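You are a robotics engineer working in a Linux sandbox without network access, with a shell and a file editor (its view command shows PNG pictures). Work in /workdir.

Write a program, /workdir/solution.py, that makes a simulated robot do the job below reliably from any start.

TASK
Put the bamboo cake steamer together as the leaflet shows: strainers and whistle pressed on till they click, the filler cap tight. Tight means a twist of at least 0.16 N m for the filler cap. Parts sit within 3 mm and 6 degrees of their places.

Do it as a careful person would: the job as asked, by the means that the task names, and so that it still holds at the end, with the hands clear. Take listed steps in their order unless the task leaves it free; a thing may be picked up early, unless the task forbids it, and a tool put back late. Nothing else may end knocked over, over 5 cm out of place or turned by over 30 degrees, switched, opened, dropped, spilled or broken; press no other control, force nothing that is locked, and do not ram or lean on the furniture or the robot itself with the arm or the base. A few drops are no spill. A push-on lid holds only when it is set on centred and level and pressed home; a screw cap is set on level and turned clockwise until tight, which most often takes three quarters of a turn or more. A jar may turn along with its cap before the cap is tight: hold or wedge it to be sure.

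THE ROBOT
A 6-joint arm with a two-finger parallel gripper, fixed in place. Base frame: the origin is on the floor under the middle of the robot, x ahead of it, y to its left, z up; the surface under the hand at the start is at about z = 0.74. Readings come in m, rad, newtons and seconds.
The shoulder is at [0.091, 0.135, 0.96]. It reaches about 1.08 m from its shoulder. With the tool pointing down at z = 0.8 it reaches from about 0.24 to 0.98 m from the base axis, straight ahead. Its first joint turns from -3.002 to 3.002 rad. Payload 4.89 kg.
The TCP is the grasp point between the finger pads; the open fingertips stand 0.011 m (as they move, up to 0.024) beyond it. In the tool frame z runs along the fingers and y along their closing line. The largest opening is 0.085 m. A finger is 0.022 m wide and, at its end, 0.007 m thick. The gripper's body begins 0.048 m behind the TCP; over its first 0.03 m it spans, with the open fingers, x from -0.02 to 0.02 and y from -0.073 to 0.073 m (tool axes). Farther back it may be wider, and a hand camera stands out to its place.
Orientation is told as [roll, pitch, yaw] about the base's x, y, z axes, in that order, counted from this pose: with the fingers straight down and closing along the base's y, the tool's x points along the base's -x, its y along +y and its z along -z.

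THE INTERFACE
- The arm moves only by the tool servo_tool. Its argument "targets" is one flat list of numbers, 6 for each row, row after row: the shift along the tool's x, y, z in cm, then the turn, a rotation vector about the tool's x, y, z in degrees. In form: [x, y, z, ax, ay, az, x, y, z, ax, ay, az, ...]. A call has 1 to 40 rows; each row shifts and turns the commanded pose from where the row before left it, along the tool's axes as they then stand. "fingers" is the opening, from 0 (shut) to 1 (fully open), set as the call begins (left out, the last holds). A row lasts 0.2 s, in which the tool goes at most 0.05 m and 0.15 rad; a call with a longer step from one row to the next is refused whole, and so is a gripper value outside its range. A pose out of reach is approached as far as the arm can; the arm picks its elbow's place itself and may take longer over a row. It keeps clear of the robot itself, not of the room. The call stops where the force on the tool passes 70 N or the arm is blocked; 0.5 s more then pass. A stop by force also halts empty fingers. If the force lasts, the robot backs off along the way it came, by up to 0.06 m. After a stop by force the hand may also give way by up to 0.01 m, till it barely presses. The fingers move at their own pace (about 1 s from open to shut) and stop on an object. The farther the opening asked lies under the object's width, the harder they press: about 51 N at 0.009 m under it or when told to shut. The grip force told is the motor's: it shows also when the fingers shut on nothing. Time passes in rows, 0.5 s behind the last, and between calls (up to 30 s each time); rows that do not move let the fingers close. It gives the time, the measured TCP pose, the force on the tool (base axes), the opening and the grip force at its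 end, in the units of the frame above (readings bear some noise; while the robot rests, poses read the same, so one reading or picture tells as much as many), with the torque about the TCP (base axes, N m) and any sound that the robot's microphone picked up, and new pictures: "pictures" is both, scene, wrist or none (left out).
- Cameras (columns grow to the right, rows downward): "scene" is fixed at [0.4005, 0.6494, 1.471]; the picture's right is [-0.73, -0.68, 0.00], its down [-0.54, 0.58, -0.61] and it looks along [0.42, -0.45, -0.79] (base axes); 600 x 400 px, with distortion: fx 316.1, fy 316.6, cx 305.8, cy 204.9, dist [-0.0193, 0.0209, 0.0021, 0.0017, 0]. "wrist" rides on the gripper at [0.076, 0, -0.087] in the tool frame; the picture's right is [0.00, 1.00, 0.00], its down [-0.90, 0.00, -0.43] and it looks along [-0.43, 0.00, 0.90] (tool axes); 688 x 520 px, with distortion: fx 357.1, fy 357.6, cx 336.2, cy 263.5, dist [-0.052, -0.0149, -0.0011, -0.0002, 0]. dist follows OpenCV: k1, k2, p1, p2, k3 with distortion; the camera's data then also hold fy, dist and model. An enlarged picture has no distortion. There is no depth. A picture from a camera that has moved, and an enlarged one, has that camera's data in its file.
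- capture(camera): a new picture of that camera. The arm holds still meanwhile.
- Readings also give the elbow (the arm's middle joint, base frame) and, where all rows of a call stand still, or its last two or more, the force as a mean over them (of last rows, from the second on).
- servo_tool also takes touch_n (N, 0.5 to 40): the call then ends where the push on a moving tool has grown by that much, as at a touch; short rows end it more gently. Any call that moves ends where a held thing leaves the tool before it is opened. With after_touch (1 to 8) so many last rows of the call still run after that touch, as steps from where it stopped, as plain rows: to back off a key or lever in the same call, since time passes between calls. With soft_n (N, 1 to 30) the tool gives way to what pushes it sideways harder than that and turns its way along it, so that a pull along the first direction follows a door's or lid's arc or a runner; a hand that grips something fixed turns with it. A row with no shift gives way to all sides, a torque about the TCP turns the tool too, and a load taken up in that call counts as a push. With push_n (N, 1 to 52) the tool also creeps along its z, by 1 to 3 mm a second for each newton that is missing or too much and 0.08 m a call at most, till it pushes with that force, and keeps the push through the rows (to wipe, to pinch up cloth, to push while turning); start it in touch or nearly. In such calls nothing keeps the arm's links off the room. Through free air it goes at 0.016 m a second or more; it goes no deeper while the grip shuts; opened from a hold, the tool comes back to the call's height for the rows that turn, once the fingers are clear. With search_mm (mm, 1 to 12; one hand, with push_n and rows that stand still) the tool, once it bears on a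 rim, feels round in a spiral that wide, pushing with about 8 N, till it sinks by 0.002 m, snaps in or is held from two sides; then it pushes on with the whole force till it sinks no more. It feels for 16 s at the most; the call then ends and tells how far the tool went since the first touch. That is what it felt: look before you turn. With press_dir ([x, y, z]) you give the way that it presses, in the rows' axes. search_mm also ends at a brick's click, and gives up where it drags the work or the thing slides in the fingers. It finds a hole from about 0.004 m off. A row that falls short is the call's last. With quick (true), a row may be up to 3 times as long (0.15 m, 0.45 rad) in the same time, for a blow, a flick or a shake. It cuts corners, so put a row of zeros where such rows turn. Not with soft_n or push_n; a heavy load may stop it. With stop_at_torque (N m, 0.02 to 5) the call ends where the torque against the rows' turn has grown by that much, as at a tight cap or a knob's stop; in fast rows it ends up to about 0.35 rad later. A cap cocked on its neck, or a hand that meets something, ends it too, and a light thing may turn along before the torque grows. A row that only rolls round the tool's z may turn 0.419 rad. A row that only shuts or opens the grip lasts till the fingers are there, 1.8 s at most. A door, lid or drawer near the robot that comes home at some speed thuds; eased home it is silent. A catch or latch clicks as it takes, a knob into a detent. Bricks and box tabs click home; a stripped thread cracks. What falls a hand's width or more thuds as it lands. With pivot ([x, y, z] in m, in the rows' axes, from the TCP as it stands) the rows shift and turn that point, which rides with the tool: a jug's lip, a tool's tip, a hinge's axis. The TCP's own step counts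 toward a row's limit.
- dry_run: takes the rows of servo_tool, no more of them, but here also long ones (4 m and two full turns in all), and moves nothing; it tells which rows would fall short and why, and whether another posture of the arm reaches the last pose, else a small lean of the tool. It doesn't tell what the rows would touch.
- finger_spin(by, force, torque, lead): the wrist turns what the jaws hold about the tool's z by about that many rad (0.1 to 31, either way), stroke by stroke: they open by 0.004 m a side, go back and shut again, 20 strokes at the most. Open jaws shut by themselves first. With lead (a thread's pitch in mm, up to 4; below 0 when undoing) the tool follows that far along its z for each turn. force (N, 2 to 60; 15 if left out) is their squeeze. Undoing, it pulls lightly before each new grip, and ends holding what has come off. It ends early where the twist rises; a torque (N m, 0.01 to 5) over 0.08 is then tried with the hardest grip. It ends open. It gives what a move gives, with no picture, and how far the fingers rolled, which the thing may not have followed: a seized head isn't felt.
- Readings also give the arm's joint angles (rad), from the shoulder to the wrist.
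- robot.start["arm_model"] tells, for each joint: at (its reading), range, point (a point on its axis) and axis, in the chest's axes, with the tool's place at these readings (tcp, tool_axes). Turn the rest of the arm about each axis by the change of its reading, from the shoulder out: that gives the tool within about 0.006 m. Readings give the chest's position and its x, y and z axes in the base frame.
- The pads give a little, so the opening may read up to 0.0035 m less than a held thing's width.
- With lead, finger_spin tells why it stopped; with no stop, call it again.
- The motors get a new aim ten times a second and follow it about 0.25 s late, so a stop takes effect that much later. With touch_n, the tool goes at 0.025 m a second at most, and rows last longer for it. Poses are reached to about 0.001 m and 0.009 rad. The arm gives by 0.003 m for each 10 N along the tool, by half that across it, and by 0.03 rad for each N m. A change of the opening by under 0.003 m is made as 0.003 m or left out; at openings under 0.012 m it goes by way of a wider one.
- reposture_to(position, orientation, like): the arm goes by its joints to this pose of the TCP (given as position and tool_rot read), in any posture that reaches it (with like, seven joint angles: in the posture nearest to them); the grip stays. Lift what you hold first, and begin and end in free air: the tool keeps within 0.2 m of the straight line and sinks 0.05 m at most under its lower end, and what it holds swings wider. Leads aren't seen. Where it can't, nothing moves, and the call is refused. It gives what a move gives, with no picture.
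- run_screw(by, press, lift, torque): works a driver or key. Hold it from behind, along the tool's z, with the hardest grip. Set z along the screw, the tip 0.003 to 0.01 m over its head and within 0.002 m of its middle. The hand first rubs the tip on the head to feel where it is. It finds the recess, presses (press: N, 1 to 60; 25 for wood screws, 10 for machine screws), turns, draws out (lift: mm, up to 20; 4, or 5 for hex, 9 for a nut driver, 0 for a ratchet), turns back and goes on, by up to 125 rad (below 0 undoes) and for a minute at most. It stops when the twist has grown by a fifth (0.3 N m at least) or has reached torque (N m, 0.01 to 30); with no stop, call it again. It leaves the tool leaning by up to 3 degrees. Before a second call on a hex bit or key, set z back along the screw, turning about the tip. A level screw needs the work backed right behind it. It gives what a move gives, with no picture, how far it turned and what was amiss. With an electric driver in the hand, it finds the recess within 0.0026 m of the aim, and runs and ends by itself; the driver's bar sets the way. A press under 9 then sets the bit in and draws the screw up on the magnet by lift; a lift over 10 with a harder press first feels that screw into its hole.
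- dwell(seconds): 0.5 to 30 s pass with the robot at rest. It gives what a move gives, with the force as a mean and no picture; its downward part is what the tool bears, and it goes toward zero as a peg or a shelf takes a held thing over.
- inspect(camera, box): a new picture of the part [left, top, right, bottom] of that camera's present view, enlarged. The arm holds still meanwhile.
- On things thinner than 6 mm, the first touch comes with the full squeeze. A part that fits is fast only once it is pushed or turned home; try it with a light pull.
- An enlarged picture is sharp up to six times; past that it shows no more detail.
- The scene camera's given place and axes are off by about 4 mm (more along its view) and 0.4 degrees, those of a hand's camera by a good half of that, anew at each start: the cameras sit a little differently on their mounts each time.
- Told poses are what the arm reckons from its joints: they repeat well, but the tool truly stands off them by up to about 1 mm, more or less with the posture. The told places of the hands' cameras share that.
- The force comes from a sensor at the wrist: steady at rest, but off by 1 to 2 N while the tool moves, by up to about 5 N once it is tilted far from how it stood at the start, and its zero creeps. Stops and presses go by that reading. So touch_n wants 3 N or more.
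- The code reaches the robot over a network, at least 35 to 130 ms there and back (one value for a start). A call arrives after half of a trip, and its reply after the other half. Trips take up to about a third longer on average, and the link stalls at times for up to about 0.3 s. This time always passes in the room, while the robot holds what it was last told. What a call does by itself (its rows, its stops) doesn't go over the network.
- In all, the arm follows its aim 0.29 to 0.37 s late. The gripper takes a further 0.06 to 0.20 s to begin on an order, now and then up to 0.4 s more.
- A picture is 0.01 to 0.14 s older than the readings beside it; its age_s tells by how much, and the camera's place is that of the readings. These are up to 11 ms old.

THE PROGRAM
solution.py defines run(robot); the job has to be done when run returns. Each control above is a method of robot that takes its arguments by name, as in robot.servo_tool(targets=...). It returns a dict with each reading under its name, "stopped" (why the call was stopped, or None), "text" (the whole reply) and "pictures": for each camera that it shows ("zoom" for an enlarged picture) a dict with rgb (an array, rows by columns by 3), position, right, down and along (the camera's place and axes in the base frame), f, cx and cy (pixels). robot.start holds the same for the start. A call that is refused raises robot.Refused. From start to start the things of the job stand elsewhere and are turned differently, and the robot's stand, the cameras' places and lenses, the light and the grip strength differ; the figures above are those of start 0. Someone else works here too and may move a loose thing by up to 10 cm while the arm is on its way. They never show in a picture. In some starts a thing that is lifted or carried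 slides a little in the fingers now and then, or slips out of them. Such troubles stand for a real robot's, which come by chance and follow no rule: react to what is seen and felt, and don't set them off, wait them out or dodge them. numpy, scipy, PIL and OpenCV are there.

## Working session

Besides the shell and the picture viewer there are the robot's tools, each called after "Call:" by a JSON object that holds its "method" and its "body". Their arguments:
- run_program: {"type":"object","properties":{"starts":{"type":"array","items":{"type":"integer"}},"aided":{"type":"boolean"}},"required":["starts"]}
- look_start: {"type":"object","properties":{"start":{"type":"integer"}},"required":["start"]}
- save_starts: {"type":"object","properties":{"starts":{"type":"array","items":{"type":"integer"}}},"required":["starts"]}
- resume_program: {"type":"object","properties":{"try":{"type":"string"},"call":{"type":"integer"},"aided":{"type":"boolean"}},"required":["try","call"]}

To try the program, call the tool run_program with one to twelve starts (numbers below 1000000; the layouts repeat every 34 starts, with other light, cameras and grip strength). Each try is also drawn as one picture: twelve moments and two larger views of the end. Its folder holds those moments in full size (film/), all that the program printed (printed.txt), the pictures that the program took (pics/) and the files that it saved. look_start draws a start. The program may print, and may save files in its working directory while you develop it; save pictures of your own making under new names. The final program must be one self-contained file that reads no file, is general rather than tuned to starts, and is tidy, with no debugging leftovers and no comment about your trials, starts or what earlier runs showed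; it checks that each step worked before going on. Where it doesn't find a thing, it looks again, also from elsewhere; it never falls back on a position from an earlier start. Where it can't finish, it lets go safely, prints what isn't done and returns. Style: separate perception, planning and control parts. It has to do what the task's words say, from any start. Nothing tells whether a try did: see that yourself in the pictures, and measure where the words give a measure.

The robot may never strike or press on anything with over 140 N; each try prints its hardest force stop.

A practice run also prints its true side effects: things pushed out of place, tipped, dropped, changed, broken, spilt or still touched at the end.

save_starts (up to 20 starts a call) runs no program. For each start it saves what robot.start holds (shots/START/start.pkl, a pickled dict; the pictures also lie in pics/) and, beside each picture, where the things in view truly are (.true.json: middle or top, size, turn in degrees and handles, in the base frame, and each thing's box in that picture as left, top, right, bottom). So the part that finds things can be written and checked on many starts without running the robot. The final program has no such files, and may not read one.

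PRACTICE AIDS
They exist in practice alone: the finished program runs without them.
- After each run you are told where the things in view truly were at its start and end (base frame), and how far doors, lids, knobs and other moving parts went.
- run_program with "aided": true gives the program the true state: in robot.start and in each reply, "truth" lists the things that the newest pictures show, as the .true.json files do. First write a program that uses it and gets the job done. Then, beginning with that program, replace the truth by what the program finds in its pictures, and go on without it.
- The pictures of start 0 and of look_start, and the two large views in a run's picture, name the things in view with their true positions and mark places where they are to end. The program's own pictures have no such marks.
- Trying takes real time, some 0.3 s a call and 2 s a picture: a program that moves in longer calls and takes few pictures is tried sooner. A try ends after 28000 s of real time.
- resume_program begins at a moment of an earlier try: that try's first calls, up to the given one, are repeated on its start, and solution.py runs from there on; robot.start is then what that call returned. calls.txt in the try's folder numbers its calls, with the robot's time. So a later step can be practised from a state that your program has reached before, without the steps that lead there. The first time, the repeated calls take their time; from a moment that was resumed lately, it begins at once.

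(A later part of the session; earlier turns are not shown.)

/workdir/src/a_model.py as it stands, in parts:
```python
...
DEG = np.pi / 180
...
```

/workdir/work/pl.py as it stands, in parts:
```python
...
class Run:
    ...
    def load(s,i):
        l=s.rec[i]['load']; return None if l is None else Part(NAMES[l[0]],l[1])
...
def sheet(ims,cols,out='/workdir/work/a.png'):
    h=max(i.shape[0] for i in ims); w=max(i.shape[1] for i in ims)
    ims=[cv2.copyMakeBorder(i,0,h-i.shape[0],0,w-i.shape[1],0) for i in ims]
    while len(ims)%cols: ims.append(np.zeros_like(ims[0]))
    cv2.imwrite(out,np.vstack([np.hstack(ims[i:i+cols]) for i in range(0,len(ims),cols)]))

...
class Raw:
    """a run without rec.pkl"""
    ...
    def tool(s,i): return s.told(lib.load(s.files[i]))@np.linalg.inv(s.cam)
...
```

View /workdir/work/a.png

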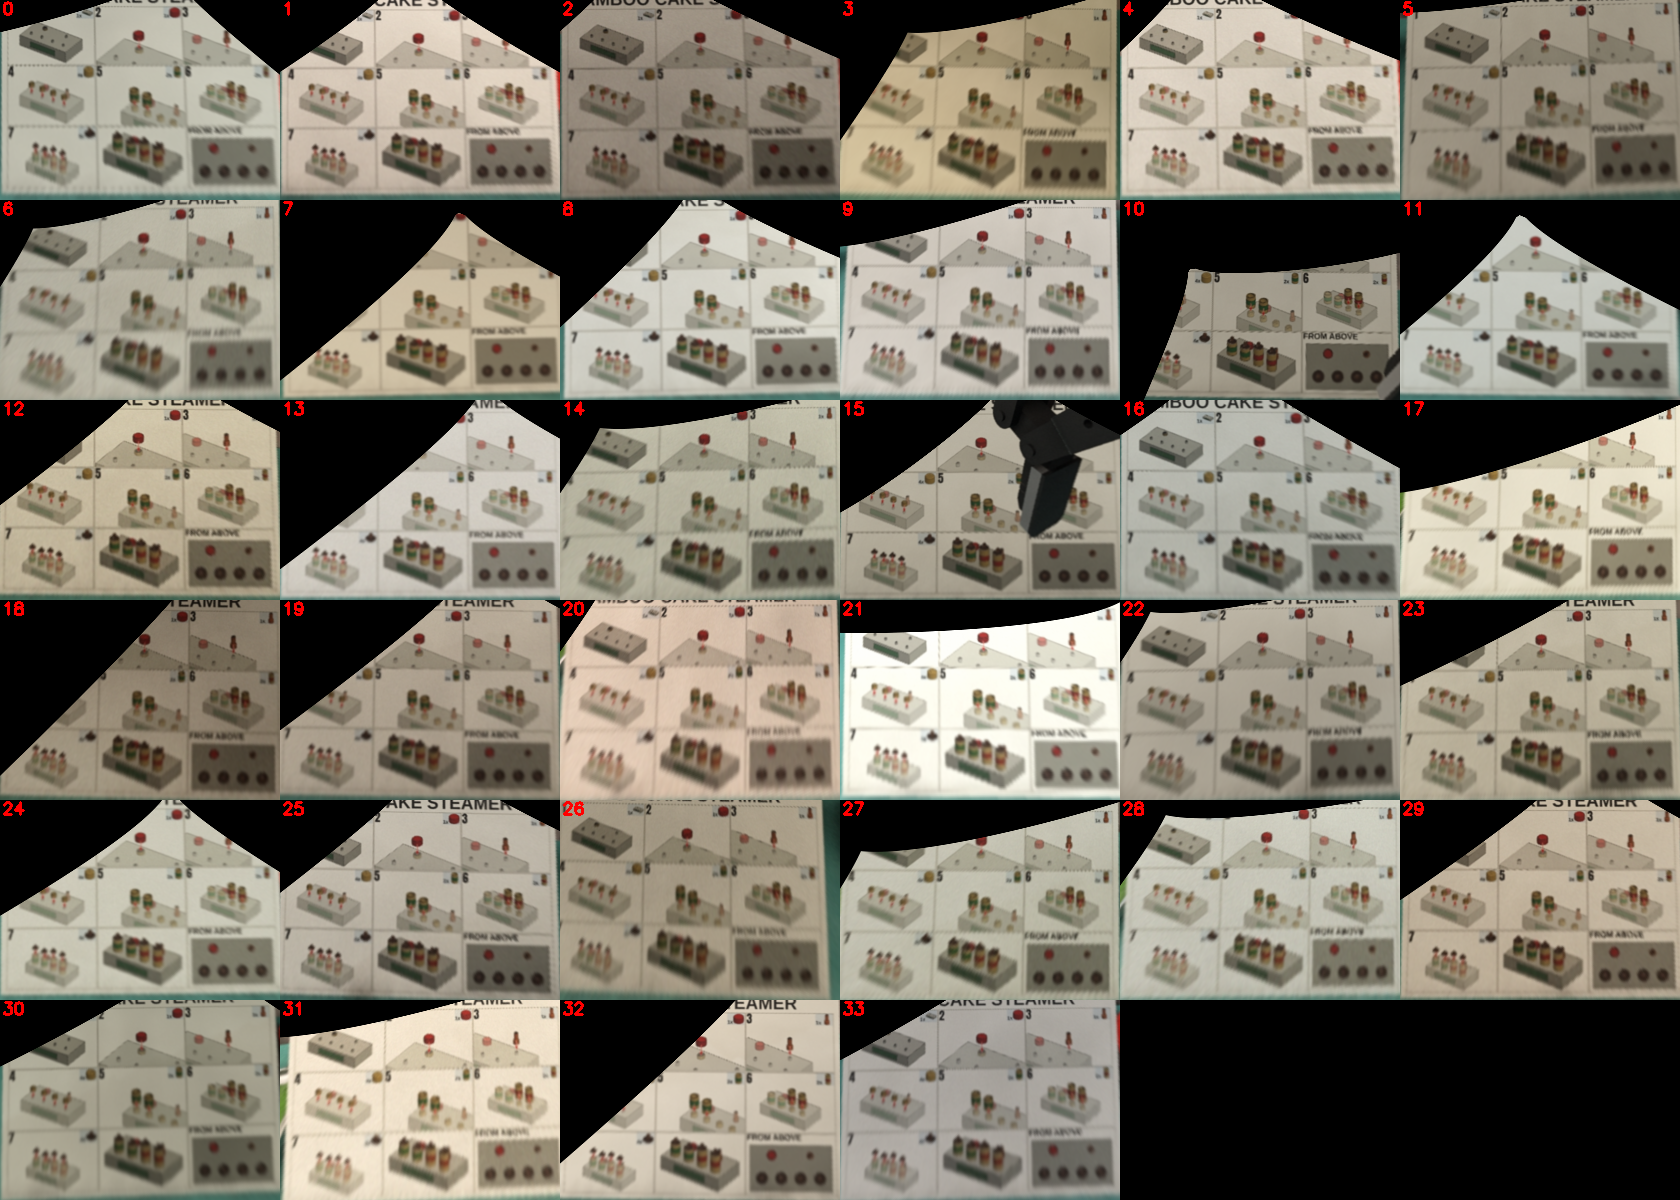

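```bash
cd /workdir && cmp solution.py keep/solution_017.py && echo "final build in place"
```

```text
final build in place
```

Call:
{"method": "run_program", "body": {"starts": [189,190,191,192,193,194,195,196,197,198,199,200], "aided": false}}

```text
start 189: the program ran to its end; ended at 902 s after 428 calls; force stops 0; side effects: none; picture: runs/020_start189/film.png
truly, at the start (base frame, m): putu boiler middle [0.658, 0.422, 0.779], turned 91.0 degrees; short bamboo tube middle [0.738, 0.679, 0.768], turned 171.0 degrees; tube lid middle [0.5, 0.329, 0.755], turned 172.0 degrees; short bamboo tube middle [0.442, 0.172, 0.768], turned 9.0 degrees; tube lid middle [0.805, 0.387, 0.755], turned 163.0 degrees; tall bamboo tube middle [0.611, 0.806, 0.78], turned 44.0 degrees; tube lid middle [0.613, 0.73, 0.755], turned 58.0 degrees; tall bamboo tube middle [0.823, 0.224, 0.78], turned 11.0 degrees; tube lid middle [0.534, 0.177, 0.755], turned 146.0 degrees; brass strainer middle [0.469, 0.715, 0.75], turned -179.0 degrees; brass strainer middle [0.517, 0.389, 0.75], turned -77.0 degrees; brass strainer middle [0.378, 0.538, 0.75], turned -52.0 degrees; brass strainer middle [0.604, 0.031, 0.75], turned -86.0 degrees; filler cap middle [0.788, 0.549, 0.749], turned -3.0 degrees; steam whistle middle [0.655, 0.194, 0.751], turned 66.0 degrees
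truly, at the end (base frame, m): putu boiler middle [0.658, 0.422, 0.779], turned 91.0 degrees; short bamboo tube middle [0.693, 0.388, 0.834], turned 20.0 degrees; tube lid middle [0.694, 0.319, 0.869], turned -112.0 degrees; short bamboo tube middle [0.694, 0.318, 0.834], turned -58.0 degrees; tube lid middle [0.691, 0.528, 0.893], turned 126.0 degrees; tall bamboo tube middle [0.691, 0.528, 0.846], turned 76.0 degrees; tube lid middle [0.692, 0.458, 0.893], turned -99.0 degrees; tall bamboo tube middle [0.692, 0.458, 0.846], turned 177.0 degrees; tube lid middle [0.693, 0.389, 0.869], turned -146.0 degrees; filler cap middle [0.613, 0.351, 0.816], turned -157.0 degrees; steam whistle middle [0.612, 0.491, 0.829], turned -162.0 degrees
The steamer is put together.

start 190: the program ran to its end; ended at 1071 s after 500 calls; force stops 0; side effects: none; picture: runs/020_start190/film.png
truly, at the start (base frame, m): putu boiler middle [0.661, 0.302, 0.779], turned -90.0 degrees; short bamboo tube middle [0.56, 0.63, 0.768], turned 168.0 degrees; tube lid middle [0.463, 0.204, 0.755], turned 172.0 degrees; short bamboo tube middle [0.8, 0.35, 0.768], turned -150.0 degrees; tube lid middle [0.789, 0.2, 0.755], turned -86.0 degrees; tall bamboo tube middle [0.563, 0.55, 0.78], turned 94.0 degrees; tube lid middle [0.466, 0.141, 0.755], turned -11.0 degrees; tall bamboo tube middle [0.785, 0.12, 0.78], turned 76.0 degrees; tube lid middle [0.467, 0.279, 0.755], turned -40.0 degrees; brass strainer middle [0.479, 0.499, 0.75], turned -144.0 degrees; brass strainer middle [0.608, -0.098, 0.75], turned -102.0 degrees; brass strainer middle [0.451, 0.623, 0.75], turned -9.0 degrees; brass strainer middle [0.528, 0.186, 0.75], turned 20.0 degrees; filler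 cap middle [0.437, 0.37, 0.749], turned 84.0 degrees; steam whistle middle [0.744, 0.011, 0.751], turned 145.0 degrees
truly, at the end (base frame, m): putu boiler middle [0.661, 0.307, 0.779], turned -91.0 degrees; short bamboo tube middle [0.626, 0.343, 0.834], turned 167.0 degrees; tube lid middle [0.626, 0.343, 0.869], turned 170.0 degrees; short bamboo tube middle [0.627, 0.412, 0.834], turned -38.0 degrees; tube lid middle [0.625, 0.202, 0.893], turned 4.0 degrees; tall bamboo tube middle [0.625, 0.273, 0.846], turned 133.0 degrees; tube lid middle [0.625, 0.273, 0.893], turned 77.0 degrees; tall bamboo tube middle [0.625, 0.202, 0.846], turned -173.0 degrees; tube lid middle [0.627, 0.413, 0.869], turned -34.0 degrees; filler cap middle [0.707, 0.376, 0.816], turned 37.0 degrees; steam whistle middle [0.705, 0.236, 0.829], turned -65.0 degrees; steamer leaflet middle [0.948, 0.24, 0.873], turned -89.0 degrees
tall bamboo tube 4: the tall bamboo tube has slipped out of the fingers
The steamer is put together.

start 191: the program ran to its end; ended at 1030 s after 488 calls; force stops 0; side effects: none; picture: runs/020_start191/film.png
truly, at the start (base frame, m): putu boiler middle [0.552, -0.512, 0.779], turned -132.0 degrees; short bamboo tube middle [0.511, -0.359, 0.768], turned 72.0 degrees; tube lid middle [0.327, -0.587, 0.755], turned 42.0 degrees; short bamboo tube middle [0.427, -0.809, 0.768], turned 170.0 degrees; tube lid middle [0.575, -0.234, 0.755], turned 114.0 degrees; tall bamboo tube middle [0.694, -0.57, 0.78], turned -21.0 degrees; tube lid middle [0.375, -0.345, 0.755], turned 40.0 degrees; tall bamboo tube middle [0.403, -0.442, 0.78], turned -150.0 degrees; tube lid middle [0.215, -0.515, 0.755], turned -73.0 degrees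; brass strainer middle [0.803, -0.383, 0.75], turned -178.0 degrees; brass strainer middle [0.33, -0.466, 0.75], turned 160.0 degrees; brass strainer middle [0.738, -0.501, 0.75], turned 160.0 degrees; brass strainer middle [0.302, -0.72, 0.75], turned -48.0 degrees; filler cap middle [0.713, -0.265, 0.749], turned -42.0 degrees; steam whistle middle [0.401, -0.708, 0.751], turned 100.0 degrees
truly, at the end (base frame, m): putu boiler middle [0.554, -0.51, 0.779], turned -132.0 degrees; short bamboo tube middle [0.599, -0.409, 0.834], turned 15.0 degrees; tube lid middle [0.458, -0.566, 0.893], turned 37.0 degrees; short bamboo tube middle [0.552, -0.461, 0.834], turned 118.0 degrees; tube lid middle [0.599, -0.409, 0.869], turned 20.0 degrees; tall bamboo tube middle [0.458, -0.565, 0.846], turned -44.0 degrees; tube lid middle [0.506, -0.514, 0.893], turned -25.0 degrees; tall bamboo tube middle [0.505, -0.513, 0.846], turned 150.0 degrees; tube lid middle [0.552, -0.461, 0.869], turned -116.0 degrees; filler cap middle [0.635, -0.489, 0.816], turned -55.0 degrees; steam whistle middle [0.541, -0.593, 0.829], turned 129.0 degrees
tall bamboo tube 4: the tall bamboo tube has slipped out of the fingers
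The steamer is put together.

start 192: the program ran to its end; ended at 874 s after 405 calls; force stops 0; side effects: none; picture: runs/020_start192/film.png
truly, at the start (base frame, m): putu boiler middle [0.705, 0.326, 0.779], turned -90.0 degrees; short bamboo tube middle [0.617, 0.597, 0.768], turned 64.0 degrees; tube lid middle [0.46, 0.498, 0.755], turned 127.0 degrees; short bamboo tube middle [0.821, 0.076, 0.768], turned -9.0 degrees; tube lid middle [0.415, 0.235, 0.755], turned -169.0 degrees; tall bamboo tube middle [0.825, 0.668, 0.78], turned 125.0 degrees; tube lid middle [0.553, 0.304, 0.755], turned 29.0 degrees; tall bamboo tube middle [0.843, 0.188, 0.78], turned 17.0 degrees; tube lid middle [0.44, 0.31, 0.755], turned 26.0 degrees; brass strainer middle [0.889, 0.544, 0.75], turned 28.0 degrees; brass strainer middle [0.58, 0.086, 0.75], turned 154.0 degrees; brass strainer middle [0.7, 0.591, 0.75], turned 59.0 degrees; brass strainer middle [0.504, -0.005, 0.75], turned 61.0 degrees; filler cap middle [0.842, 0.455, 0.749], turned -166.0 degrees; steam whistle middle [0.759, -0.053, 0.751], turned 100.0 degrees
truly, at the end (base frame, m): putu boiler middle [0.705, 0.326, 0.779], turned -90.0 degrees; short bamboo tube middle [0.67, 0.432, 0.834], turned 139.0 degrees; tube lid middle [0.67, 0.431, 0.869], turned 180.0 degrees; short bamboo tube middle [0.671, 0.361, 0.834], turned 136.0 degrees; tube lid middle [0.67, 0.291, 0.893], turned -95.0 degrees; tall bamboo tube middle [0.669, 0.221, 0.846], turned -167.0 degrees; tube lid middle [0.669, 0.221, 0.893], turned 126.0 degrees; tall bamboo tube middle [0.67, 0.292, 0.846], turned 105.0 degrees; tube lid middle [0.67, 0.361, 0.869], turned 56.0 degrees; filler cap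 middle [0.75, 0.396, 0.816], turned -126.0 degrees; steam whistle middle [0.75, 0.256, 0.829], turned -53.0 degrees; steamer leaflet middle [0.988, 0.262, 0.873], turned -89.0 degrees
The steamer is put together.

start 193: the program ran to its end; ended at 2555 s after 1298 calls; force stops 0; side effects: none; picture: runs/020_start193/film.png
truly, at the start (base frame, m): putu boiler middle [0.758, 0.347, 0.779], turned -76.0 degrees; short bamboo tube middle [0.786, 0.66, 0.768], turned 170.0 degrees; tube lid middle [0.431, 0.315, 0.755], turned -73.0 degrees; short bamboo tube middle [0.751, 0.135, 0.768], turned -34.0 degrees; tube lid middle [0.569, 0.239, 0.755], turned -19.0 degrees; tall bamboo tube middle [0.724, 0.563, 0.78], turned 150.0 degrees; tube lid middle [0.81, 0.586, 0.755], turned 67.0 degrees; tall bamboo tube middle [0.522, 0.127, 0.78], turned 110.0 degrees; tube lid middle [0.644, 0.064, 0.755], turned 111.0 degrees; brass strainer middle [0.629, 0.688, 0.75], turned -168.0 degrees; brass strainer middle [0.435, 0.106, 0.75], turned 135.0 degrees; brass strainer middle [0.583, 0.561, 0.75], turned -50.0 degrees; brass strainer middle [0.777, -0.017, 0.75], turned 87.0 degrees; filler cap middle [0.524, 0.386, 0.749], turned -22.0 degrees; steam whistle middle [0.831, 0.104, 0.751], turned 60.0 degrees
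truly, at the end (base frame, m): putu boiler middle [0.758, 0.345, 0.779], turned -77.0 degrees; short bamboo tube middle [0.717, 0.371, 0.834], turned 30.0 degrees; tube lid middle [0.702, 0.44, 0.869], turned -4.0 degrees; short bamboo tube middle [0.701, 0.439, 0.834], turned -15.0 degrees; tube lid middle [0.733, 0.302, 0.893], turned 77.0 degrees; tall bamboo tube middle [0.749, 0.234, 0.846], turned -26.0 degrees; tube lid middle [0.83, 0.683, 0.756], turned 72.0 degrees; tall bamboo tube middle [0.733, 0.302, 0.846], turned 41.0 degrees; tube lid middle [0.718, 0.37, 0.869], turned -139.0 degrees; filler cap middle [0.786, 0.423, 0.816], turned -21.0 degrees; steam whistle middle [0.818, 0.287, 0.829], turned -153.0 degrees
tube lid 4: the fingers did not close on the tube lid
tube lid 4: the tube lid had to be raked into the open
tube lid 4: the tube lid had to be raked into the open
tube lid 4: the tube lid had to be raked into the open
tube lid 4: the tube lid had to be raked into the open
tube lid 4: the tube lid had to be raked into the open
tube lid 4: the tube lid had to be raked into the open
tube lid 4: the tube lid had to be raked into the open
tube lid 4: the tube lid had to be raked into the open
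tube lid 4: the tube lid had to be raked into the open
tube lid 4: the tube lid had to be raked into the open
tube lid 4: the tube lid had to be raked into the open
tube lid 4: the tube lid had to be raked into the open
tube lid 4: the tube lid had to be raked into the open
tube lid 4: the tube lid had to be raked into the open
Not done: tube lid 4

start 194: the program ran to its end; ended at 2386 s after 1132 calls; force stops 0; side effects: none; picture: runs/020_start194/film.png
truly, at the start (base frame, m): putu boiler middle [0.839, -0.278, 0.779], turned -138.0 degrees; short bamboo tube middle [0.617, -0.156, 0.768], turned -103.0 degrees; tube lid middle [0.668, -0.449, 0.755], turned -38.0 degrees; short bamboo tube middle [0.739, -0.494, 0.768], turned 59.0 degrees; tube lid middle [1.024, -0.117, 0.755], turned -54.0 degrees; tall bamboo tube middle [0.841, -0.072, 0.78], turned -44.0 degrees; tube lid middle [0.808, 0.035, 0.755], turned 152.0 degrees; tall bamboo tube middle [0.635, -0.51, 0.78], turned -64.0 degrees; tube lid middle [0.445, -0.404, 0.755], turned -13.0 degrees; brass strainer middle [1.046, -0.204, 0.75], turned -94.0 degrees; brass strainer middle [0.598, -0.23, 0.75], turned -54.0 degrees; brass strainer middle [1.086, -0.05, 0.75], turned 94.0 degrees; brass strainer middle [0.733, -0.118, 0.75], turned -41.0 degrees; filler cap middle [0.921, 0.022, 0.749], turned -109.0 degrees; steam whistle middle [0.709, -0.219, 0.751], turned -164.0 degrees
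truly, at the end (base frame, m): putu boiler middle [0.839, -0.279, 0.779], turned -138.0 degrees; short bamboo tube middle [0.617, -0.156, 0.768], turned -103.0 degrees; tube lid middle [0.668, -0.449, 0.755], turned -38.0 degrees; short bamboo tube middle [0.739, -0.494, 0.768], turned 59.0 degrees; tube lid middle [1.024, -0.117, 0.755], turned -54.0 degrees; tall bamboo tube middle [0.841, -0.072, 0.78], turned -44.0 degrees; tube lid middle [0.808, 0.035, 0.755], turned 152.0 degrees; tall bamboo tube middle [0.635, -0.51, 0.78], turned -64.0 degrees; tube lid middle [0.445, -0.404, 0.755], turned -13.0 degrees; brass strainer middle [1.121, -0.195, 0.75], turned -71.0 degrees; brass strainer middle [0.842, -0.23, 0.817], turned 61.0 degrees; brass strainer middle [1.132, -0.039, 0.75], turned 94.0 degrees; brass strainer middle [0.894, -0.183, 0.817], turned -134.0 degrees; filler cap middle [0.921, -0.266, 0.816], turned -124.0 degrees; steam whistle middle [0.817, -0.359, 0.829], turned 136.0 degrees
brass strainer 3: the brass strainer has slipped out of the fingers
brass strainer 3: the brass strainer has slipped out of the fingers
brass strainer 3: the brass strainer could not be brought into a handy place
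brass strainer 3: the brass strainer could not be brought into a handy place
brass strainer 3: the brass strainer could not be brought into a handy place
brass strainer 3: the brass strainer could not be brought into a handy place
brass strainer 3: the brass strainer could not be brought into a handy place
brass strainer 3: the brass strainer could not be brought into a handy place
brass strainer 3: the brass strainer could not be brought into a handy place
brass strainer 3: the brass strainer could not be brought into a handy place
brass strainer 3: the brass strainer could not be brought into a handy place
brass strainer 3: the brass strainer could not be brought into a handy place
brass strainer 3: the brass strainer could not be brought into a handy place
brass strainer 3: the brass strainer could not be brought into a handy place
brass strainer 3: the brass strainer could not be brought into a handy place
Not done: brass strainer 3, brass strainer 4, short bamboo tube 1, short bamboo tube 2, tall bamboo tube 3, tall bamboo tube 4, tube lid 1, tube lid 2, tube lid 3, tube lid 4

start 195: the program ran to its end; ended at 940 s after 446 calls; force stops 0; side effects: none; picture: runs/020_start195/film.png
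truly, at the start (base frame, m): putu boiler middle [0.663, 0.39, 0.779], turned -90.0 degrees; short bamboo tube middle [0.748, 0.738, 0.768], turned -26.0 degrees; tube lid middle [0.433, 0.669, 0.755], turned 13.0 degrees; short bamboo tube middle [0.693, 0.165, 0.768], turned -158.0 degrees; tube lid middle [0.805, 0.331, 0.755], turned -90.0 degrees; tall bamboo tube middle [0.557, 0.595, 0.78], turned -63.0 degrees; tube lid middle [0.528, 0.376, 0.755], turned -32.0 degrees; tall bamboo tube middle [0.841, 0.146, 0.78], turned 55.0 degrees; tube lid middle [0.393, 0.44, 0.755], turned -138.0 degrees; brass strainer middle [0.771, 0.598, 0.75], turned -119.0 degrees; brass strainer middle [0.606, 0.17, 0.75], turned -143.0 degrees; brass strainer middle [0.794, 0.405, 0.75], turned -9.0 degrees; brass strainer middle [0.562, 0.101, 0.75], turned 124.0 degrees; filler cap middle [0.629, 0.718, 0.749], turned -118.0 degrees; steam whistle middle [0.47, 0.246, 0.751], turned 28.0 degrees
truly, at the end (base frame, m): putu boiler middle [0.663, 0.39, 0.779], turned -90.0 degrees; short bamboo tube middle [0.627, 0.426, 0.834], turned 42.0 degrees; tube lid middle [0.628, 0.426, 0.869], turned 49.0 degrees; short bamboo tube middle [0.628, 0.496, 0.834], turned -126.0 degrees; tube lid middle [0.627, 0.356, 0.893], turned 0.0 degrees; tall bamboo tube middle [0.628, 0.356, 0.846], turned -76.0 degrees; tube lid middle [0.627, 0.286, 0.893], turned 28.0 degrees; tall bamboo tube middle [0.628, 0.286, 0.846], turned -153.0 degrees; tube lid middle [0.628, 0.496, 0.869], turned -84.0 degrees; filler cap middle [0.708, 0.46, 0.816], turned 32.0 degrees; steam whistle middle [0.708, 0.32, 0.829], turned -173.0 degrees; steamer leaflet middle [0.952, 0.408, 0.873], turned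 -92.0 degrees
The steamer is put together.

start 196: the program ran to its end; ended at 1018 s after 484 calls; force stops 0; side effects: none; picture: runs/020_start196/film.png
truly, at the start (base frame, m): putu boiler middle [0.658, -0.256, 0.779], turned -88.0 degrees; short bamboo tube middle [0.412, -0.131, 0.768], turned 45.0 degrees; tube lid middle [0.396, -0.235, 0.755], turned 144.0 degrees; short bamboo tube middle [0.565, -0.495, 0.768], turned 112.0 degrees; tube lid middle [0.525, -0.403, 0.755], turned -168.0 degrees; tall bamboo tube middle [0.676, 0.008, 0.78], turned -63.0 degrees; tube lid middle [0.798, -0.274, 0.755], turned -5.0 degrees; tall bamboo tube middle [0.695, -0.623, 0.78], turned -19.0 degrees; tube lid middle [0.569, -0.013, 0.755], turned 29.0 degrees; brass strainer middle [0.811, -0.171, 0.75], turned 116.0 degrees; brass strainer middle [0.583, -0.602, 0.75], turned 73.0 degrees; brass strainer middle [0.531, -0.187, 0.75], turned 178.0 degrees; brass strainer middle [0.442, -0.407, 0.75], turned 6.0 degrees; filler cap middle [0.527, -0.136, 0.749], turned -169.0 degrees; steam whistle middle [0.733, -0.486, 0.751], turned 33.0 degrees; steamer leaflet middle [0.95, -0.234, 0.873], turned -91.0 degrees
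truly, at the end (base frame, m): putu boiler middle [0.658, -0.256, 0.779], turned -88.0 degrees; short bamboo tube middle [0.622, -0.222, 0.834], turned 10.0 degrees; tube lid middle [0.621, -0.153, 0.869], turned 104.0 degrees; short bamboo tube middle [0.62, -0.153, 0.834], turned 121.0 degrees; tube lid middle [0.627, -0.362, 0.893], turned 111.0 degrees; tall bamboo tube middle [0.624, -0.293, 0.846], turned -128.0 degrees; tube lid middle [0.625, -0.293, 0.893], turned -85.0 degrees; tall bamboo tube middle [0.626, -0.363, 0.846], turned -55.0 degrees; tube lid middle [0.623, -0.222, 0.869], turned -14.0 degrees; filler cap middle [0.701, -0.185, 0.816], turned -155.0 degrees; steam whistle middle [0.705, -0.325, 0.829], turned 157.0 degrees
tube lid 1: the fingers did not close on the tube lid
The steamer is put together.

start 197: the program ran to its end; ended at 1142 s after 518 calls; force stops 0; side effects: none; picture: runs/020_start197/film.png
truly, at the start (base frame, m): putu boiler middle [0.726, 0.359, 0.779], turned 82.0 degrees; short bamboo tube middle [0.506, 0.221, 0.768], turned -178.0 degrees; tube lid middle [0.461, 0.624, 0.755], turned 64.0 degrees; short bamboo tube middle [0.442, 0.16, 0.768], turned -169.0 degrees; tube lid middle [0.467, 0.358, 0.755], turned 84.0 degrees; tall bamboo tube middle [0.746, 0.621, 0.78], turned -89.0 degrees; tube lid middle [0.557, 0.401, 0.755], turned -99.0 degrees; tall bamboo tube middle [0.577, 0.326, 0.78], turned 144.0 degrees; tube lid middle [0.684, 0.151, 0.755], turned -58.0 degrees; brass strainer middle [0.71, 0.703, 0.75], turned 145.0 degrees; brass strainer middle [0.574, 0.06, 0.75], turned 146.0 degrees; brass strainer middle [0.593, 0.517, 0.75], turned -167.0 degrees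; brass strainer middle [0.874, 0.116, 0.75], turned 90.0 degrees; filler cap middle [0.487, 0.528, 0.749], turned 98.0 degrees; steam whistle middle [0.632, 0.036, 0.751], turned -178.0 degrees
truly, at the end (base frame, m): putu boiler middle [0.725, 0.359, 0.779], turned 82.0 degrees; short bamboo tube middle [0.746, 0.25, 0.834], turned 92.0 degrees; tube lid middle [0.746, 0.251, 0.869], turned 101.0 degrees; short bamboo tube middle [0.755, 0.321, 0.834], turned -100.0 degrees; tube lid middle [0.755, 0.321, 0.869], turned 135.0 degrees; tall bamboo tube middle [0.774, 0.459, 0.846], turned -46.0 degrees; tube lid middle [0.765, 0.39, 0.893], turned -39.0 degrees; tall bamboo tube middle [0.765, 0.39, 0.846], turned -126.0 degrees; tube lid middle [0.774, 0.46, 0.893], turned 20.0 degrees; filler cap middle [0.671, 0.296, 0.816], turned 56.0 degrees; steam whistle middle [0.69, 0.435, 0.829], turned 118.0 degrees
brass strainer 2: the fingers did not close on the brass strainer
tube lid 4: the tube lid has slipped out of the fingers
The steamer is put together.

start 198: the program ran to its end; ended at 1217 s after 571 calls; force stops 0; side effects: none; picture: runs/020_start198/film.png
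truly, at the start (base frame, m): putu boiler middle [0.713, 0.29, 0.779], turned -90.0 degrees; short bamboo tube middle [0.798, 0.527, 0.768], turned 69.0 degrees; tube lid middle [0.636, 0.49, 0.755], turned 21.0 degrees; short bamboo tube middle [0.821, -0.077, 0.768], turned 173.0 degrees; tube lid middle [0.842, 0.422, 0.755], turned 19.0 degrees; tall bamboo tube middle [0.476, 0.548, 0.78], turned -81.0 degrees; tube lid middle [0.563, 0.262, 0.755], turned 15.0 degrees; tall bamboo tube middle [0.683, -0.075, 0.78], turned -3.0 degrees; tube lid middle [0.567, 0.132, 0.755], turned -85.0 degrees; brass strainer middle [0.729, 0.531, 0.75], turned -23.0 degrees; brass strainer middle [0.742, -0.047, 0.75], turned -68.0 degrees; brass strainer middle [0.456, 0.344, 0.75], turned -104.0 degrees; brass strainer middle [0.495, 0.093, 0.75], turned -176.0 degrees; filler cap middle [0.741, 0.659, 0.749], turned -61.0 degrees; steam whistle middle [0.726, 0.047, 0.751], turned -146.0 degrees
truly, at the end (base frame, m): putu boiler middle [0.713, 0.29, 0.779], turned -90.0 degrees; short bamboo tube middle [0.679, 0.326, 0.834], turned -87.0 degrees; tube lid middle [0.679, 0.186, 0.893], turned 45.0 degrees; short bamboo tube middle [0.679, 0.395, 0.834], turned 98.0 degrees; tube lid middle [0.679, 0.255, 0.893], turned 108.0 degrees; tall bamboo tube middle [0.679, 0.185, 0.846], turned -51.0 degrees; tube lid middle [0.679, 0.325, 0.869], turned 105.0 degrees; tall bamboo tube middle [0.678, 0.256, 0.846], turned 107.0 degrees; tube lid middle [0.679, 0.395, 0.869], turned 11.0 degrees; filler cap middle [0.758, 0.36, 0.816], turned 98.0 degrees; steam whistle middle [0.758, 0.22, 0.829], turned 154.0 degrees; steamer leaflet middle [1.003, 0.286, 0.873],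 turned -85.0 degrees
brass strainer 2: the brass strainer has slipped out of the fingers
brass strainer 4: the brass strainer has slipped out of the fingers
The steamer is put together.

start 199: the program ran to its end; ended at 1014 s after 487 calls; force stops 0; side effects: none; picture: runs/020_start199/film.png
truly, at the start (base frame, m): putu boiler middle [0.658, 0.494, 0.779], turned -91.0 degrees; short bamboo tube middle [0.573, 0.812, 0.768], turned -66.0 degrees; tube lid middle [0.452, 0.49, 0.755], turned 58.0 degrees; short bamboo tube middle [0.345, 0.344, 0.768], turned -58.0 degrees; tube lid middle [0.485, 0.199, 0.755], turned -91.0 degrees; tall bamboo tube middle [0.4, 0.64, 0.78], turned -137.0 degrees; tube lid middle [0.517, 0.601, 0.755], turned 174.0 degrees; tall bamboo tube middle [0.792, 0.42, 0.78], turned -109.0 degrees; tube lid middle [0.707, 0.269, 0.755], turned -159.0 degrees; brass strainer middle [0.51, 0.707, 0.75], turned -126.0 degrees; brass strainer middle [0.778, 0.296, 0.75], turned -86.0 degrees; brass strainer middle [0.582, 0.737, 0.75], turned -5.0 degrees; brass strainer middle [0.532, 0.417, 0.75], turned -102.0 degrees; filler cap middle [0.73, 0.695, 0.749], turned 129.0 degrees; steam whistle middle [0.485, 0.333, 0.751], turned -85.0 degrees
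truly, at the end (base frame, m): putu boiler middle [0.657, 0.494, 0.779], turned -91.0 degrees; short bamboo tube middle [0.623, 0.53, 0.834], turned 134.0 degrees; tube lid middle [0.624, 0.601, 0.869], turned 109.0 degrees; short bamboo tube middle [0.624, 0.6, 0.834], turned 24.0 degrees; tube lid middle [0.62, 0.39, 0.893], turned 12.0 degrees; tall bamboo tube middle [0.622, 0.46, 0.846], turned -101.0 degrees; tube lid middle [0.621, 0.46, 0.893], turned -97.0 degrees; tall bamboo tube middle [0.62, 0.39, 0.846], turned -25.0 degrees; tube lid middle [0.623, 0.53, 0.869], turned -145.0 degrees; filler cap middle [0.704, 0.563, 0.816], turned -171.0 degrees; steam whistle middle [0.701, 0.423, 0.829], turned -108.0 degrees; steamer leaflet middle [0.941, 0.448, 0.873], turned -87.0 degrees
tube lid 1: the tube lid has slipped out of the fingers
The steamer is put together.

start 200: the program ran to its end; ended at 950 s after 439 calls; force stops 0; side effects: none; picture: runs/020_start200/film.png
truly, at the start (base frame, m): putu boiler middle [0.712, 0.309, 0.779], turned -90.0 degrees; short bamboo tube middle [0.846, 0.414, 0.768], turned -133.0 degrees; tube lid middle [0.614, 0.113, 0.755], turned 29.0 degrees; short bamboo tube middle [0.783, 0.074, 0.768], turned 13.0 degrees; tube lid middle [0.696, 0.024, 0.755], turned 36.0 degrees; tall bamboo tube middle [0.738, 0.604, 0.78], turned -87.0 degrees; tube lid middle [0.503, 0.297, 0.755], turned -167.0 degrees; tall bamboo tube middle [0.542, 0.189, 0.78], turned -179.0 degrees; tube lid middle [0.572, 0.323, 0.755], turned 28.0 degrees; brass strainer middle [0.53, 0.635, 0.75], turned 107.0 degrees; brass strainer middle [0.835, -0.041, 0.75], turned -117.0 degrees; brass strainer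 middle [0.576, 0.531, 0.75], turned 79.0 degrees; brass strainer middle [0.628, 0.047, 0.75], turned -96.0 degrees; filler cap middle [0.808, 0.607, 0.749], turned -109.0 degrees; steam whistle middle [0.769, -0.104, 0.751], turned 5.0 degrees
truly, at the end (base frame, m): putu boiler middle [0.711, 0.309, 0.779], turned -90.0 degrees; short bamboo tube middle [0.676, 0.344, 0.834], turned -50.0 degrees; tube lid middle [0.676, 0.274, 0.893], turned 37.0 degrees; short bamboo tube middle [0.676, 0.413, 0.834], turned -106.0 degrees; tube lid middle [0.676, 0.414, 0.869], turned 135.0 degrees; tall bamboo tube middle [0.676, 0.204, 0.846], turned -42.0 degrees; tube lid middle [0.676, 0.344, 0.869], turned -100.0 degrees; tall bamboo tube middle [0.676, 0.274, 0.846], turned -96.0 degrees; tube lid middle [0.676, 0.205, 0.893], turned 104.0 degrees; filler cap middle [0.756, 0.379, 0.816], turned 64.0 degrees; steam whistle middle [0.756, 0.239, 0.829], turned -179.0 degrees; steamer leaflet middle [0.993, 0.258, 0.873], turned -91.0 degrees
The steamer is put together.
```

```bash
cd /workdir/runs && ls 020_start193 && head -5 020_start193/calls.txt | cut -c1-250 && wc -l 020_start193/calls.txt 020_start194/calls.txt; ls 020_start193/pics | grep png | sed -n '60,110p' | tr '\n' ' '
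```

```text
calls.txt
film
film.png
pics
printed.txt
solution.py
1 1.9 s servo_tool
2 2.8 s servo_tool
3 2.9 s capture
4 6.0 s servo_tool
5 6.1 s capture
 1298 020_start193/calls.txt
 1132 020_start194/calls.txt
 2430 total
1160_wrist.png 1164_wrist.png 1177_wrist.png 1179_wrist.png 1183_wrist.png 1185_wrist.png 1187_wrist.png 1191_wrist.png 1195_wrist.png 1199_wrist.png 1203_wrist.png 1207_wrist.png 1211_wrist.png 1213_wrist.png 1217_wrist.png 1219_wrist.png 1224_wrist.png 1237_wrist.png 1239_wrist.png 1241_wrist.png 1245_wrist.png 1250_wrist.png 1252_wrist.png 1257_wrist.png 1261_wrist.png 1265_wrist.png 1267_wrist.png 1271_wrist.png 1276_wrist.png 1280_wrist.png 1282_wrist.png 1286_wrist.png 1291_wrist.png 1295_wrist.png 1308_wrist.png 1310_wrist.png 1312_wrist.png 1316_wrist.png 1320_wrist.png 1324_wrist.png 1328_wrist.png 1334_wrist.png 1336_wrist.png 1341_wrist.png 1345_wrist.png 1347_wrist.png 1349_wrist.png 1351_wrist.png 1353_wrist.png 139_wrist.png 145_wrist.png 
```

View /workdir/runs/020_start193/film.png

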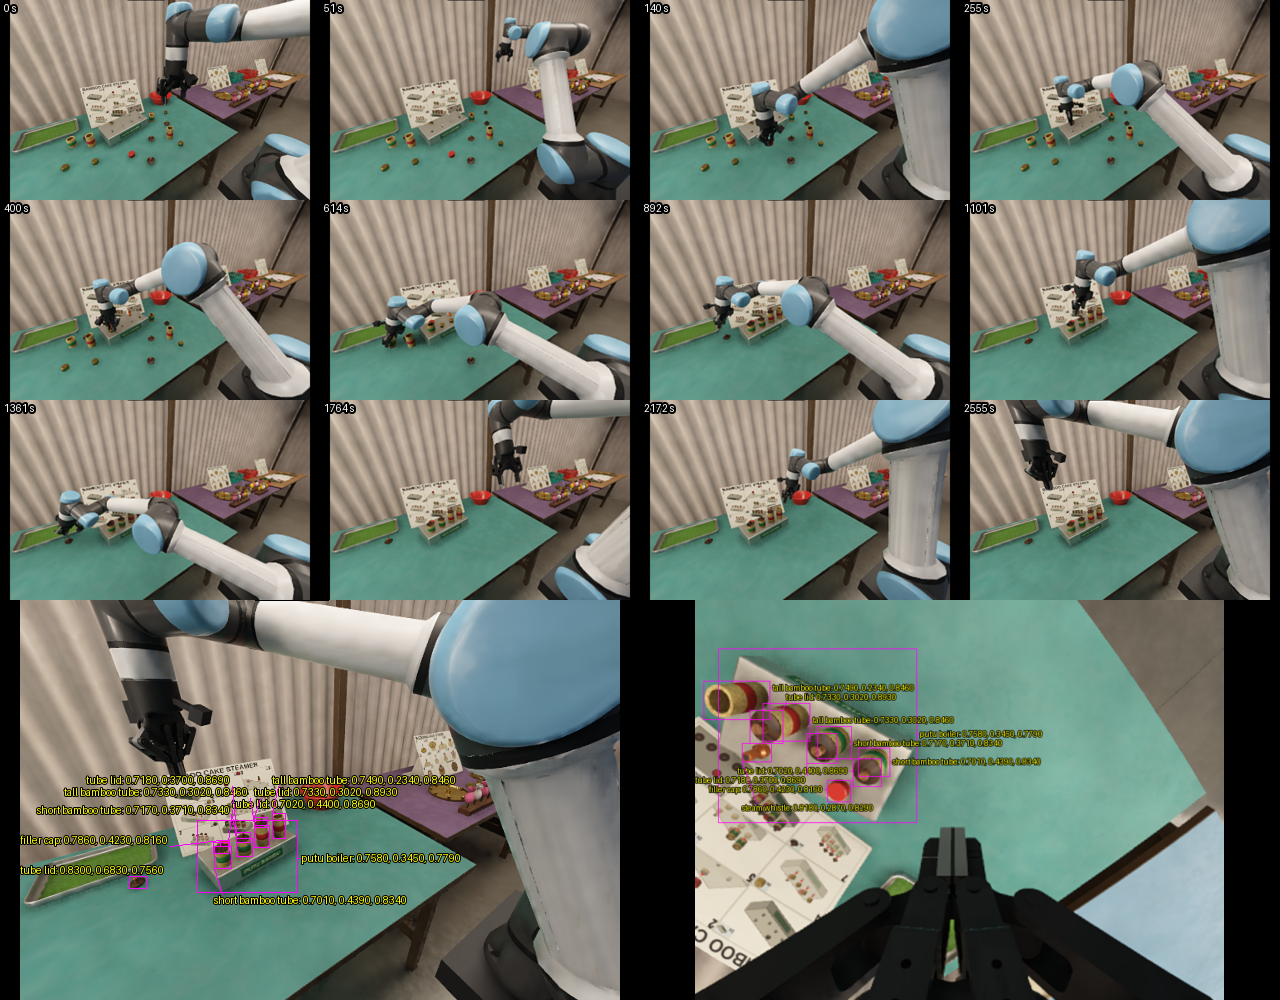

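View /workdir/runs/020_start194/film.png

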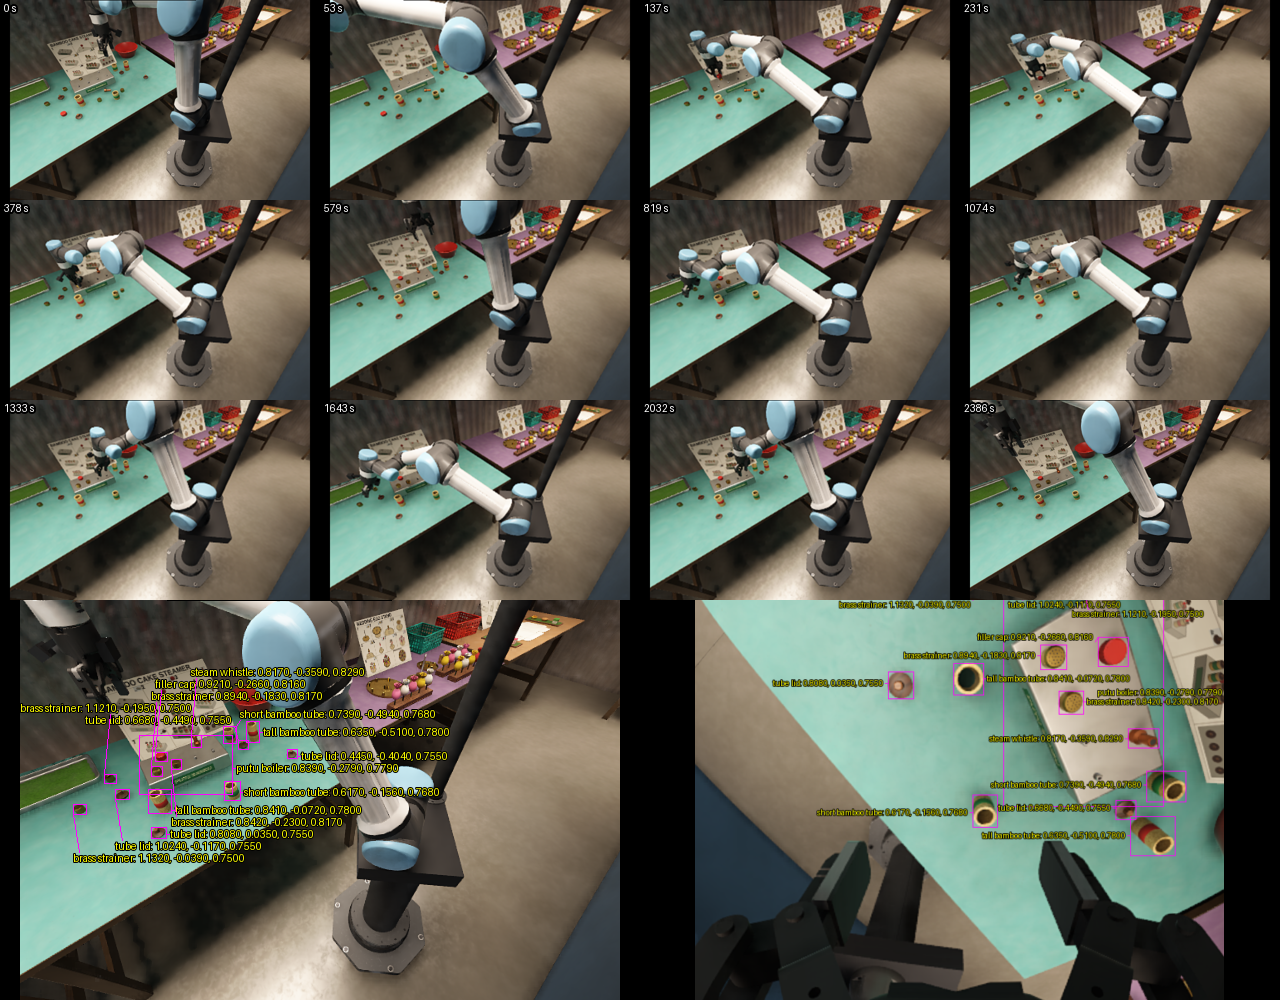

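```bash
cd /workdir/work && python3 - <<'E'
from pl import *
R=Raw('020_start193')
for i,f in enumerate(R.files):
    T=R.tool(i)
    if i>55 and i<125 and T[2,3]<1.1: print(i,os.path.basename(f)[:-10],np.round(T[:3,3],3),'lean %.0f'%(np.arccos(-T[2,2])/DEG))
print()
R=Raw('020_start194')
for i,f in enumerate(R.files):
    T=R.tool(i)
    if i>24 and i<125 and T[2,3]<1.1: print(i,os.path.basename(f)[:-10],np.round(T[:3,3],3),'lean %.0f'%(np.arccos(-T[2,2])/DEG),end=' | ' if i%2 else '\n')
E
```

```text
56 448 [0.812 0.585 0.86 ] lean 20
70 507 [0.648 0.329 0.979] lean 15
71 509 [0.644 0.38  0.979] lean 15
72 511 [0.678 0.192 0.98 ] lean 15
73 513 [0.663 0.26  1.003] lean 15
74 515 [0.77  0.617 0.889] lean 15
85 563 [0.649 0.329 0.979] lean 15
86 566 [0.645 0.38  0.979] lean 15
87 568 [0.679 0.192 0.98 ] lean 15
88 570 [0.664 0.26  1.003] lean 15
89 575 [0.768 0.617 0.889] lean 15
103 632 [0.649 0.329 0.979] lean 15
104 635 [0.646 0.379 0.979] lean 15
105 641 [0.678 0.192 0.979] lean 15
106 645 [0.663 0.26  1.003] lean 15
107 647 [0.769 0.617 0.889] lean 15
118 697 [0.649 0.329 0.979] lean 15
119 699 [0.645 0.38  0.979] lean 15
120 701 [0.678 0.192 0.98 ] lean 15
121 703 [0.663 0.26  1.003] lean 15
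122 705 [0.77  0.617 0.89 ] lean 15

25 198 [ 0.894 -0.239  0.939] lean 0 | 26 200 [ 0.598 -0.23   0.856] lean 0
27 207 [ 0.898 -0.21   0.91 ] lean 0 | 28 225 [ 0.892 -0.254  0.939] lean 0
29 227 [ 1.081 -0.048  0.859] lean 35 | 40 277 [ 0.711 -0.254  0.9  ] lean 15
41 282 [ 1.044 -0.203  0.859] lean 30 | 52 316 [ 0.71  -0.254  0.9  ] lean 15
53 321 [ 1.002 -0.193  0.856] lean 30 | 54 323 [ 1.014 -0.069  0.856] lean 30
55 326 [ 1.002 -0.194  0.856] lean 30 | 56 328 [ 1.016 -0.069  0.856] lean 30
57 330 [ 1.002 -0.195  0.856] lean 30 | 58 332 [ 1.016 -0.069  0.856] lean 30
59 334 [ 1.002 -0.195  0.856] lean 30 | 60 336 [ 1.016 -0.069  0.856] lean 30
61 338 [ 1.002 -0.195  0.856] lean 30 | 62 340 [ 1.015 -0.07   0.856] lean 30
63 343 [ 1.001 -0.195  0.857] lean 30 | 64 348 [ 1.015 -0.069  0.856] lean 30
75 391 [ 0.711 -0.253  0.9  ] lean 15 | 76 393 [ 1.013 -0.037  0.856] lean 30
77 395 [ 1.001 -0.194  0.856] lean 30 | 78 399 [ 1.016 -0.07   0.856] lean 30
79 401 [ 1.003 -0.195  0.856] lean 30 | 80 403 [ 1.016 -0.07   0.856] lean 30
81 405 [ 1.003 -0.195  0.856] lean 30 | 82 407 [ 1.016 -0.07   0.856] lean 30
83 411 [ 1.002 -0.195  0.856] lean 30 | 84 414 [ 1.016 -0.07   0.856] lean 30
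85 416 [ 1.002 -0.195  0.856] lean 30 | 86 418 [ 1.016 -0.07   0.856] lean 30
87 420 [ 1.002 -0.194  0.857] lean 30 | 98 465 [ 0.71  -0.254  0.899] lean 15
99 469 [ 1.003 -0.194  0.856] lean 30 | 100 471 [ 1.014 -0.069  0.856] lean 30
101 473 [ 1.003 -0.195  0.856] lean 30 | 102 475 [ 1.016 -0.069  0.856] lean 30
103 477 [ 1.003 -0.195  0.856] lean 30 | 104 479 [ 1.016 -0.069  0.856] lean 30
105 481 [ 1.003 -0.195  0.856] lean 30 | 106 483 [ 1.016 -0.069  0.856] lean 30
107 485 [ 1.003 -0.195  0.856] lean 30 | 108 488 [ 1.016 -0.07   0.856] lean 30
109 490 [ 1.003 -0.195  0.856] lean 30 | 110 492 [ 1.016 -0.07   0.856] lean 30
121 530 [ 0.711 -0.254  0.899] lean 15 | 122 535 [ 1.012 -0.037  0.856] lean 30
123 537 [ 1.001 -0.195  0.856] lean 30 | 124 539 [ 1.015 -0.07   0.856] lean 30
```

```bash
cd /workdir/work && sed -n '205,222p;258,272p' ../runs/020_start194/calls.txt | tr '\n' ';' ; python3 - <<'E'
from pl import *
ims=[]
R=Raw('020_start194')
for i in (29,41,53):
    im=lib.load(R.files[i])['rgb'][:,:,::-1].copy(); cv2.putText(im,'194:%d'%i,(4,16),0,0.6,(0,0,255),2); ims.append(im)
R=Raw('020_start193')
for i in (56,74,89):
    im=lib.load(R.files[i])['rgb'][:,:,::-1].copy(); cv2.putText(im,'193:%d'%i,(4,16),0,0.6,(0,0,255),2); ims.append(im)
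sheet([cv2.resize(i,None,fx=.8,fy=.8) for i in ims],3)
E
```

```text
205 485.7 s servo_tool;206 486.7 s servo_tool;207 487.8 s servo_tool;208 487.9 s capture;209 491.5 s servo_tool;210 492.7 s servo_tool;211 493.9 s servo_tool;212 493.9 s capture;213 497.4 s servo_tool;214 498.4 s servo_tool;215 499.5 s servo_tool;216 499.6 s capture;217 502.9 s servo_tool;218 502.9 s capture;219 509.3 s servo_tool;220 510.2 s servo_tool;221 511.4 s servo_tool;222 511.5 s capture;258 592.7 s servo_tool;259 592.7 s capture;260 596.0 s servo_tool;261 596.1 s capture;262 602.2 s servo_tool;263 603.2 s servo_tool;264 604.3 s servo_tool;265 604.4 s capture;266 608.1 s servo_tool;267 608.2 s capture;268 611.8 s servo_tool;269 611.9 s capture;270 615.6 s servo_tool;271 615.7 s capture;272 628.8 s servo_tool;
```

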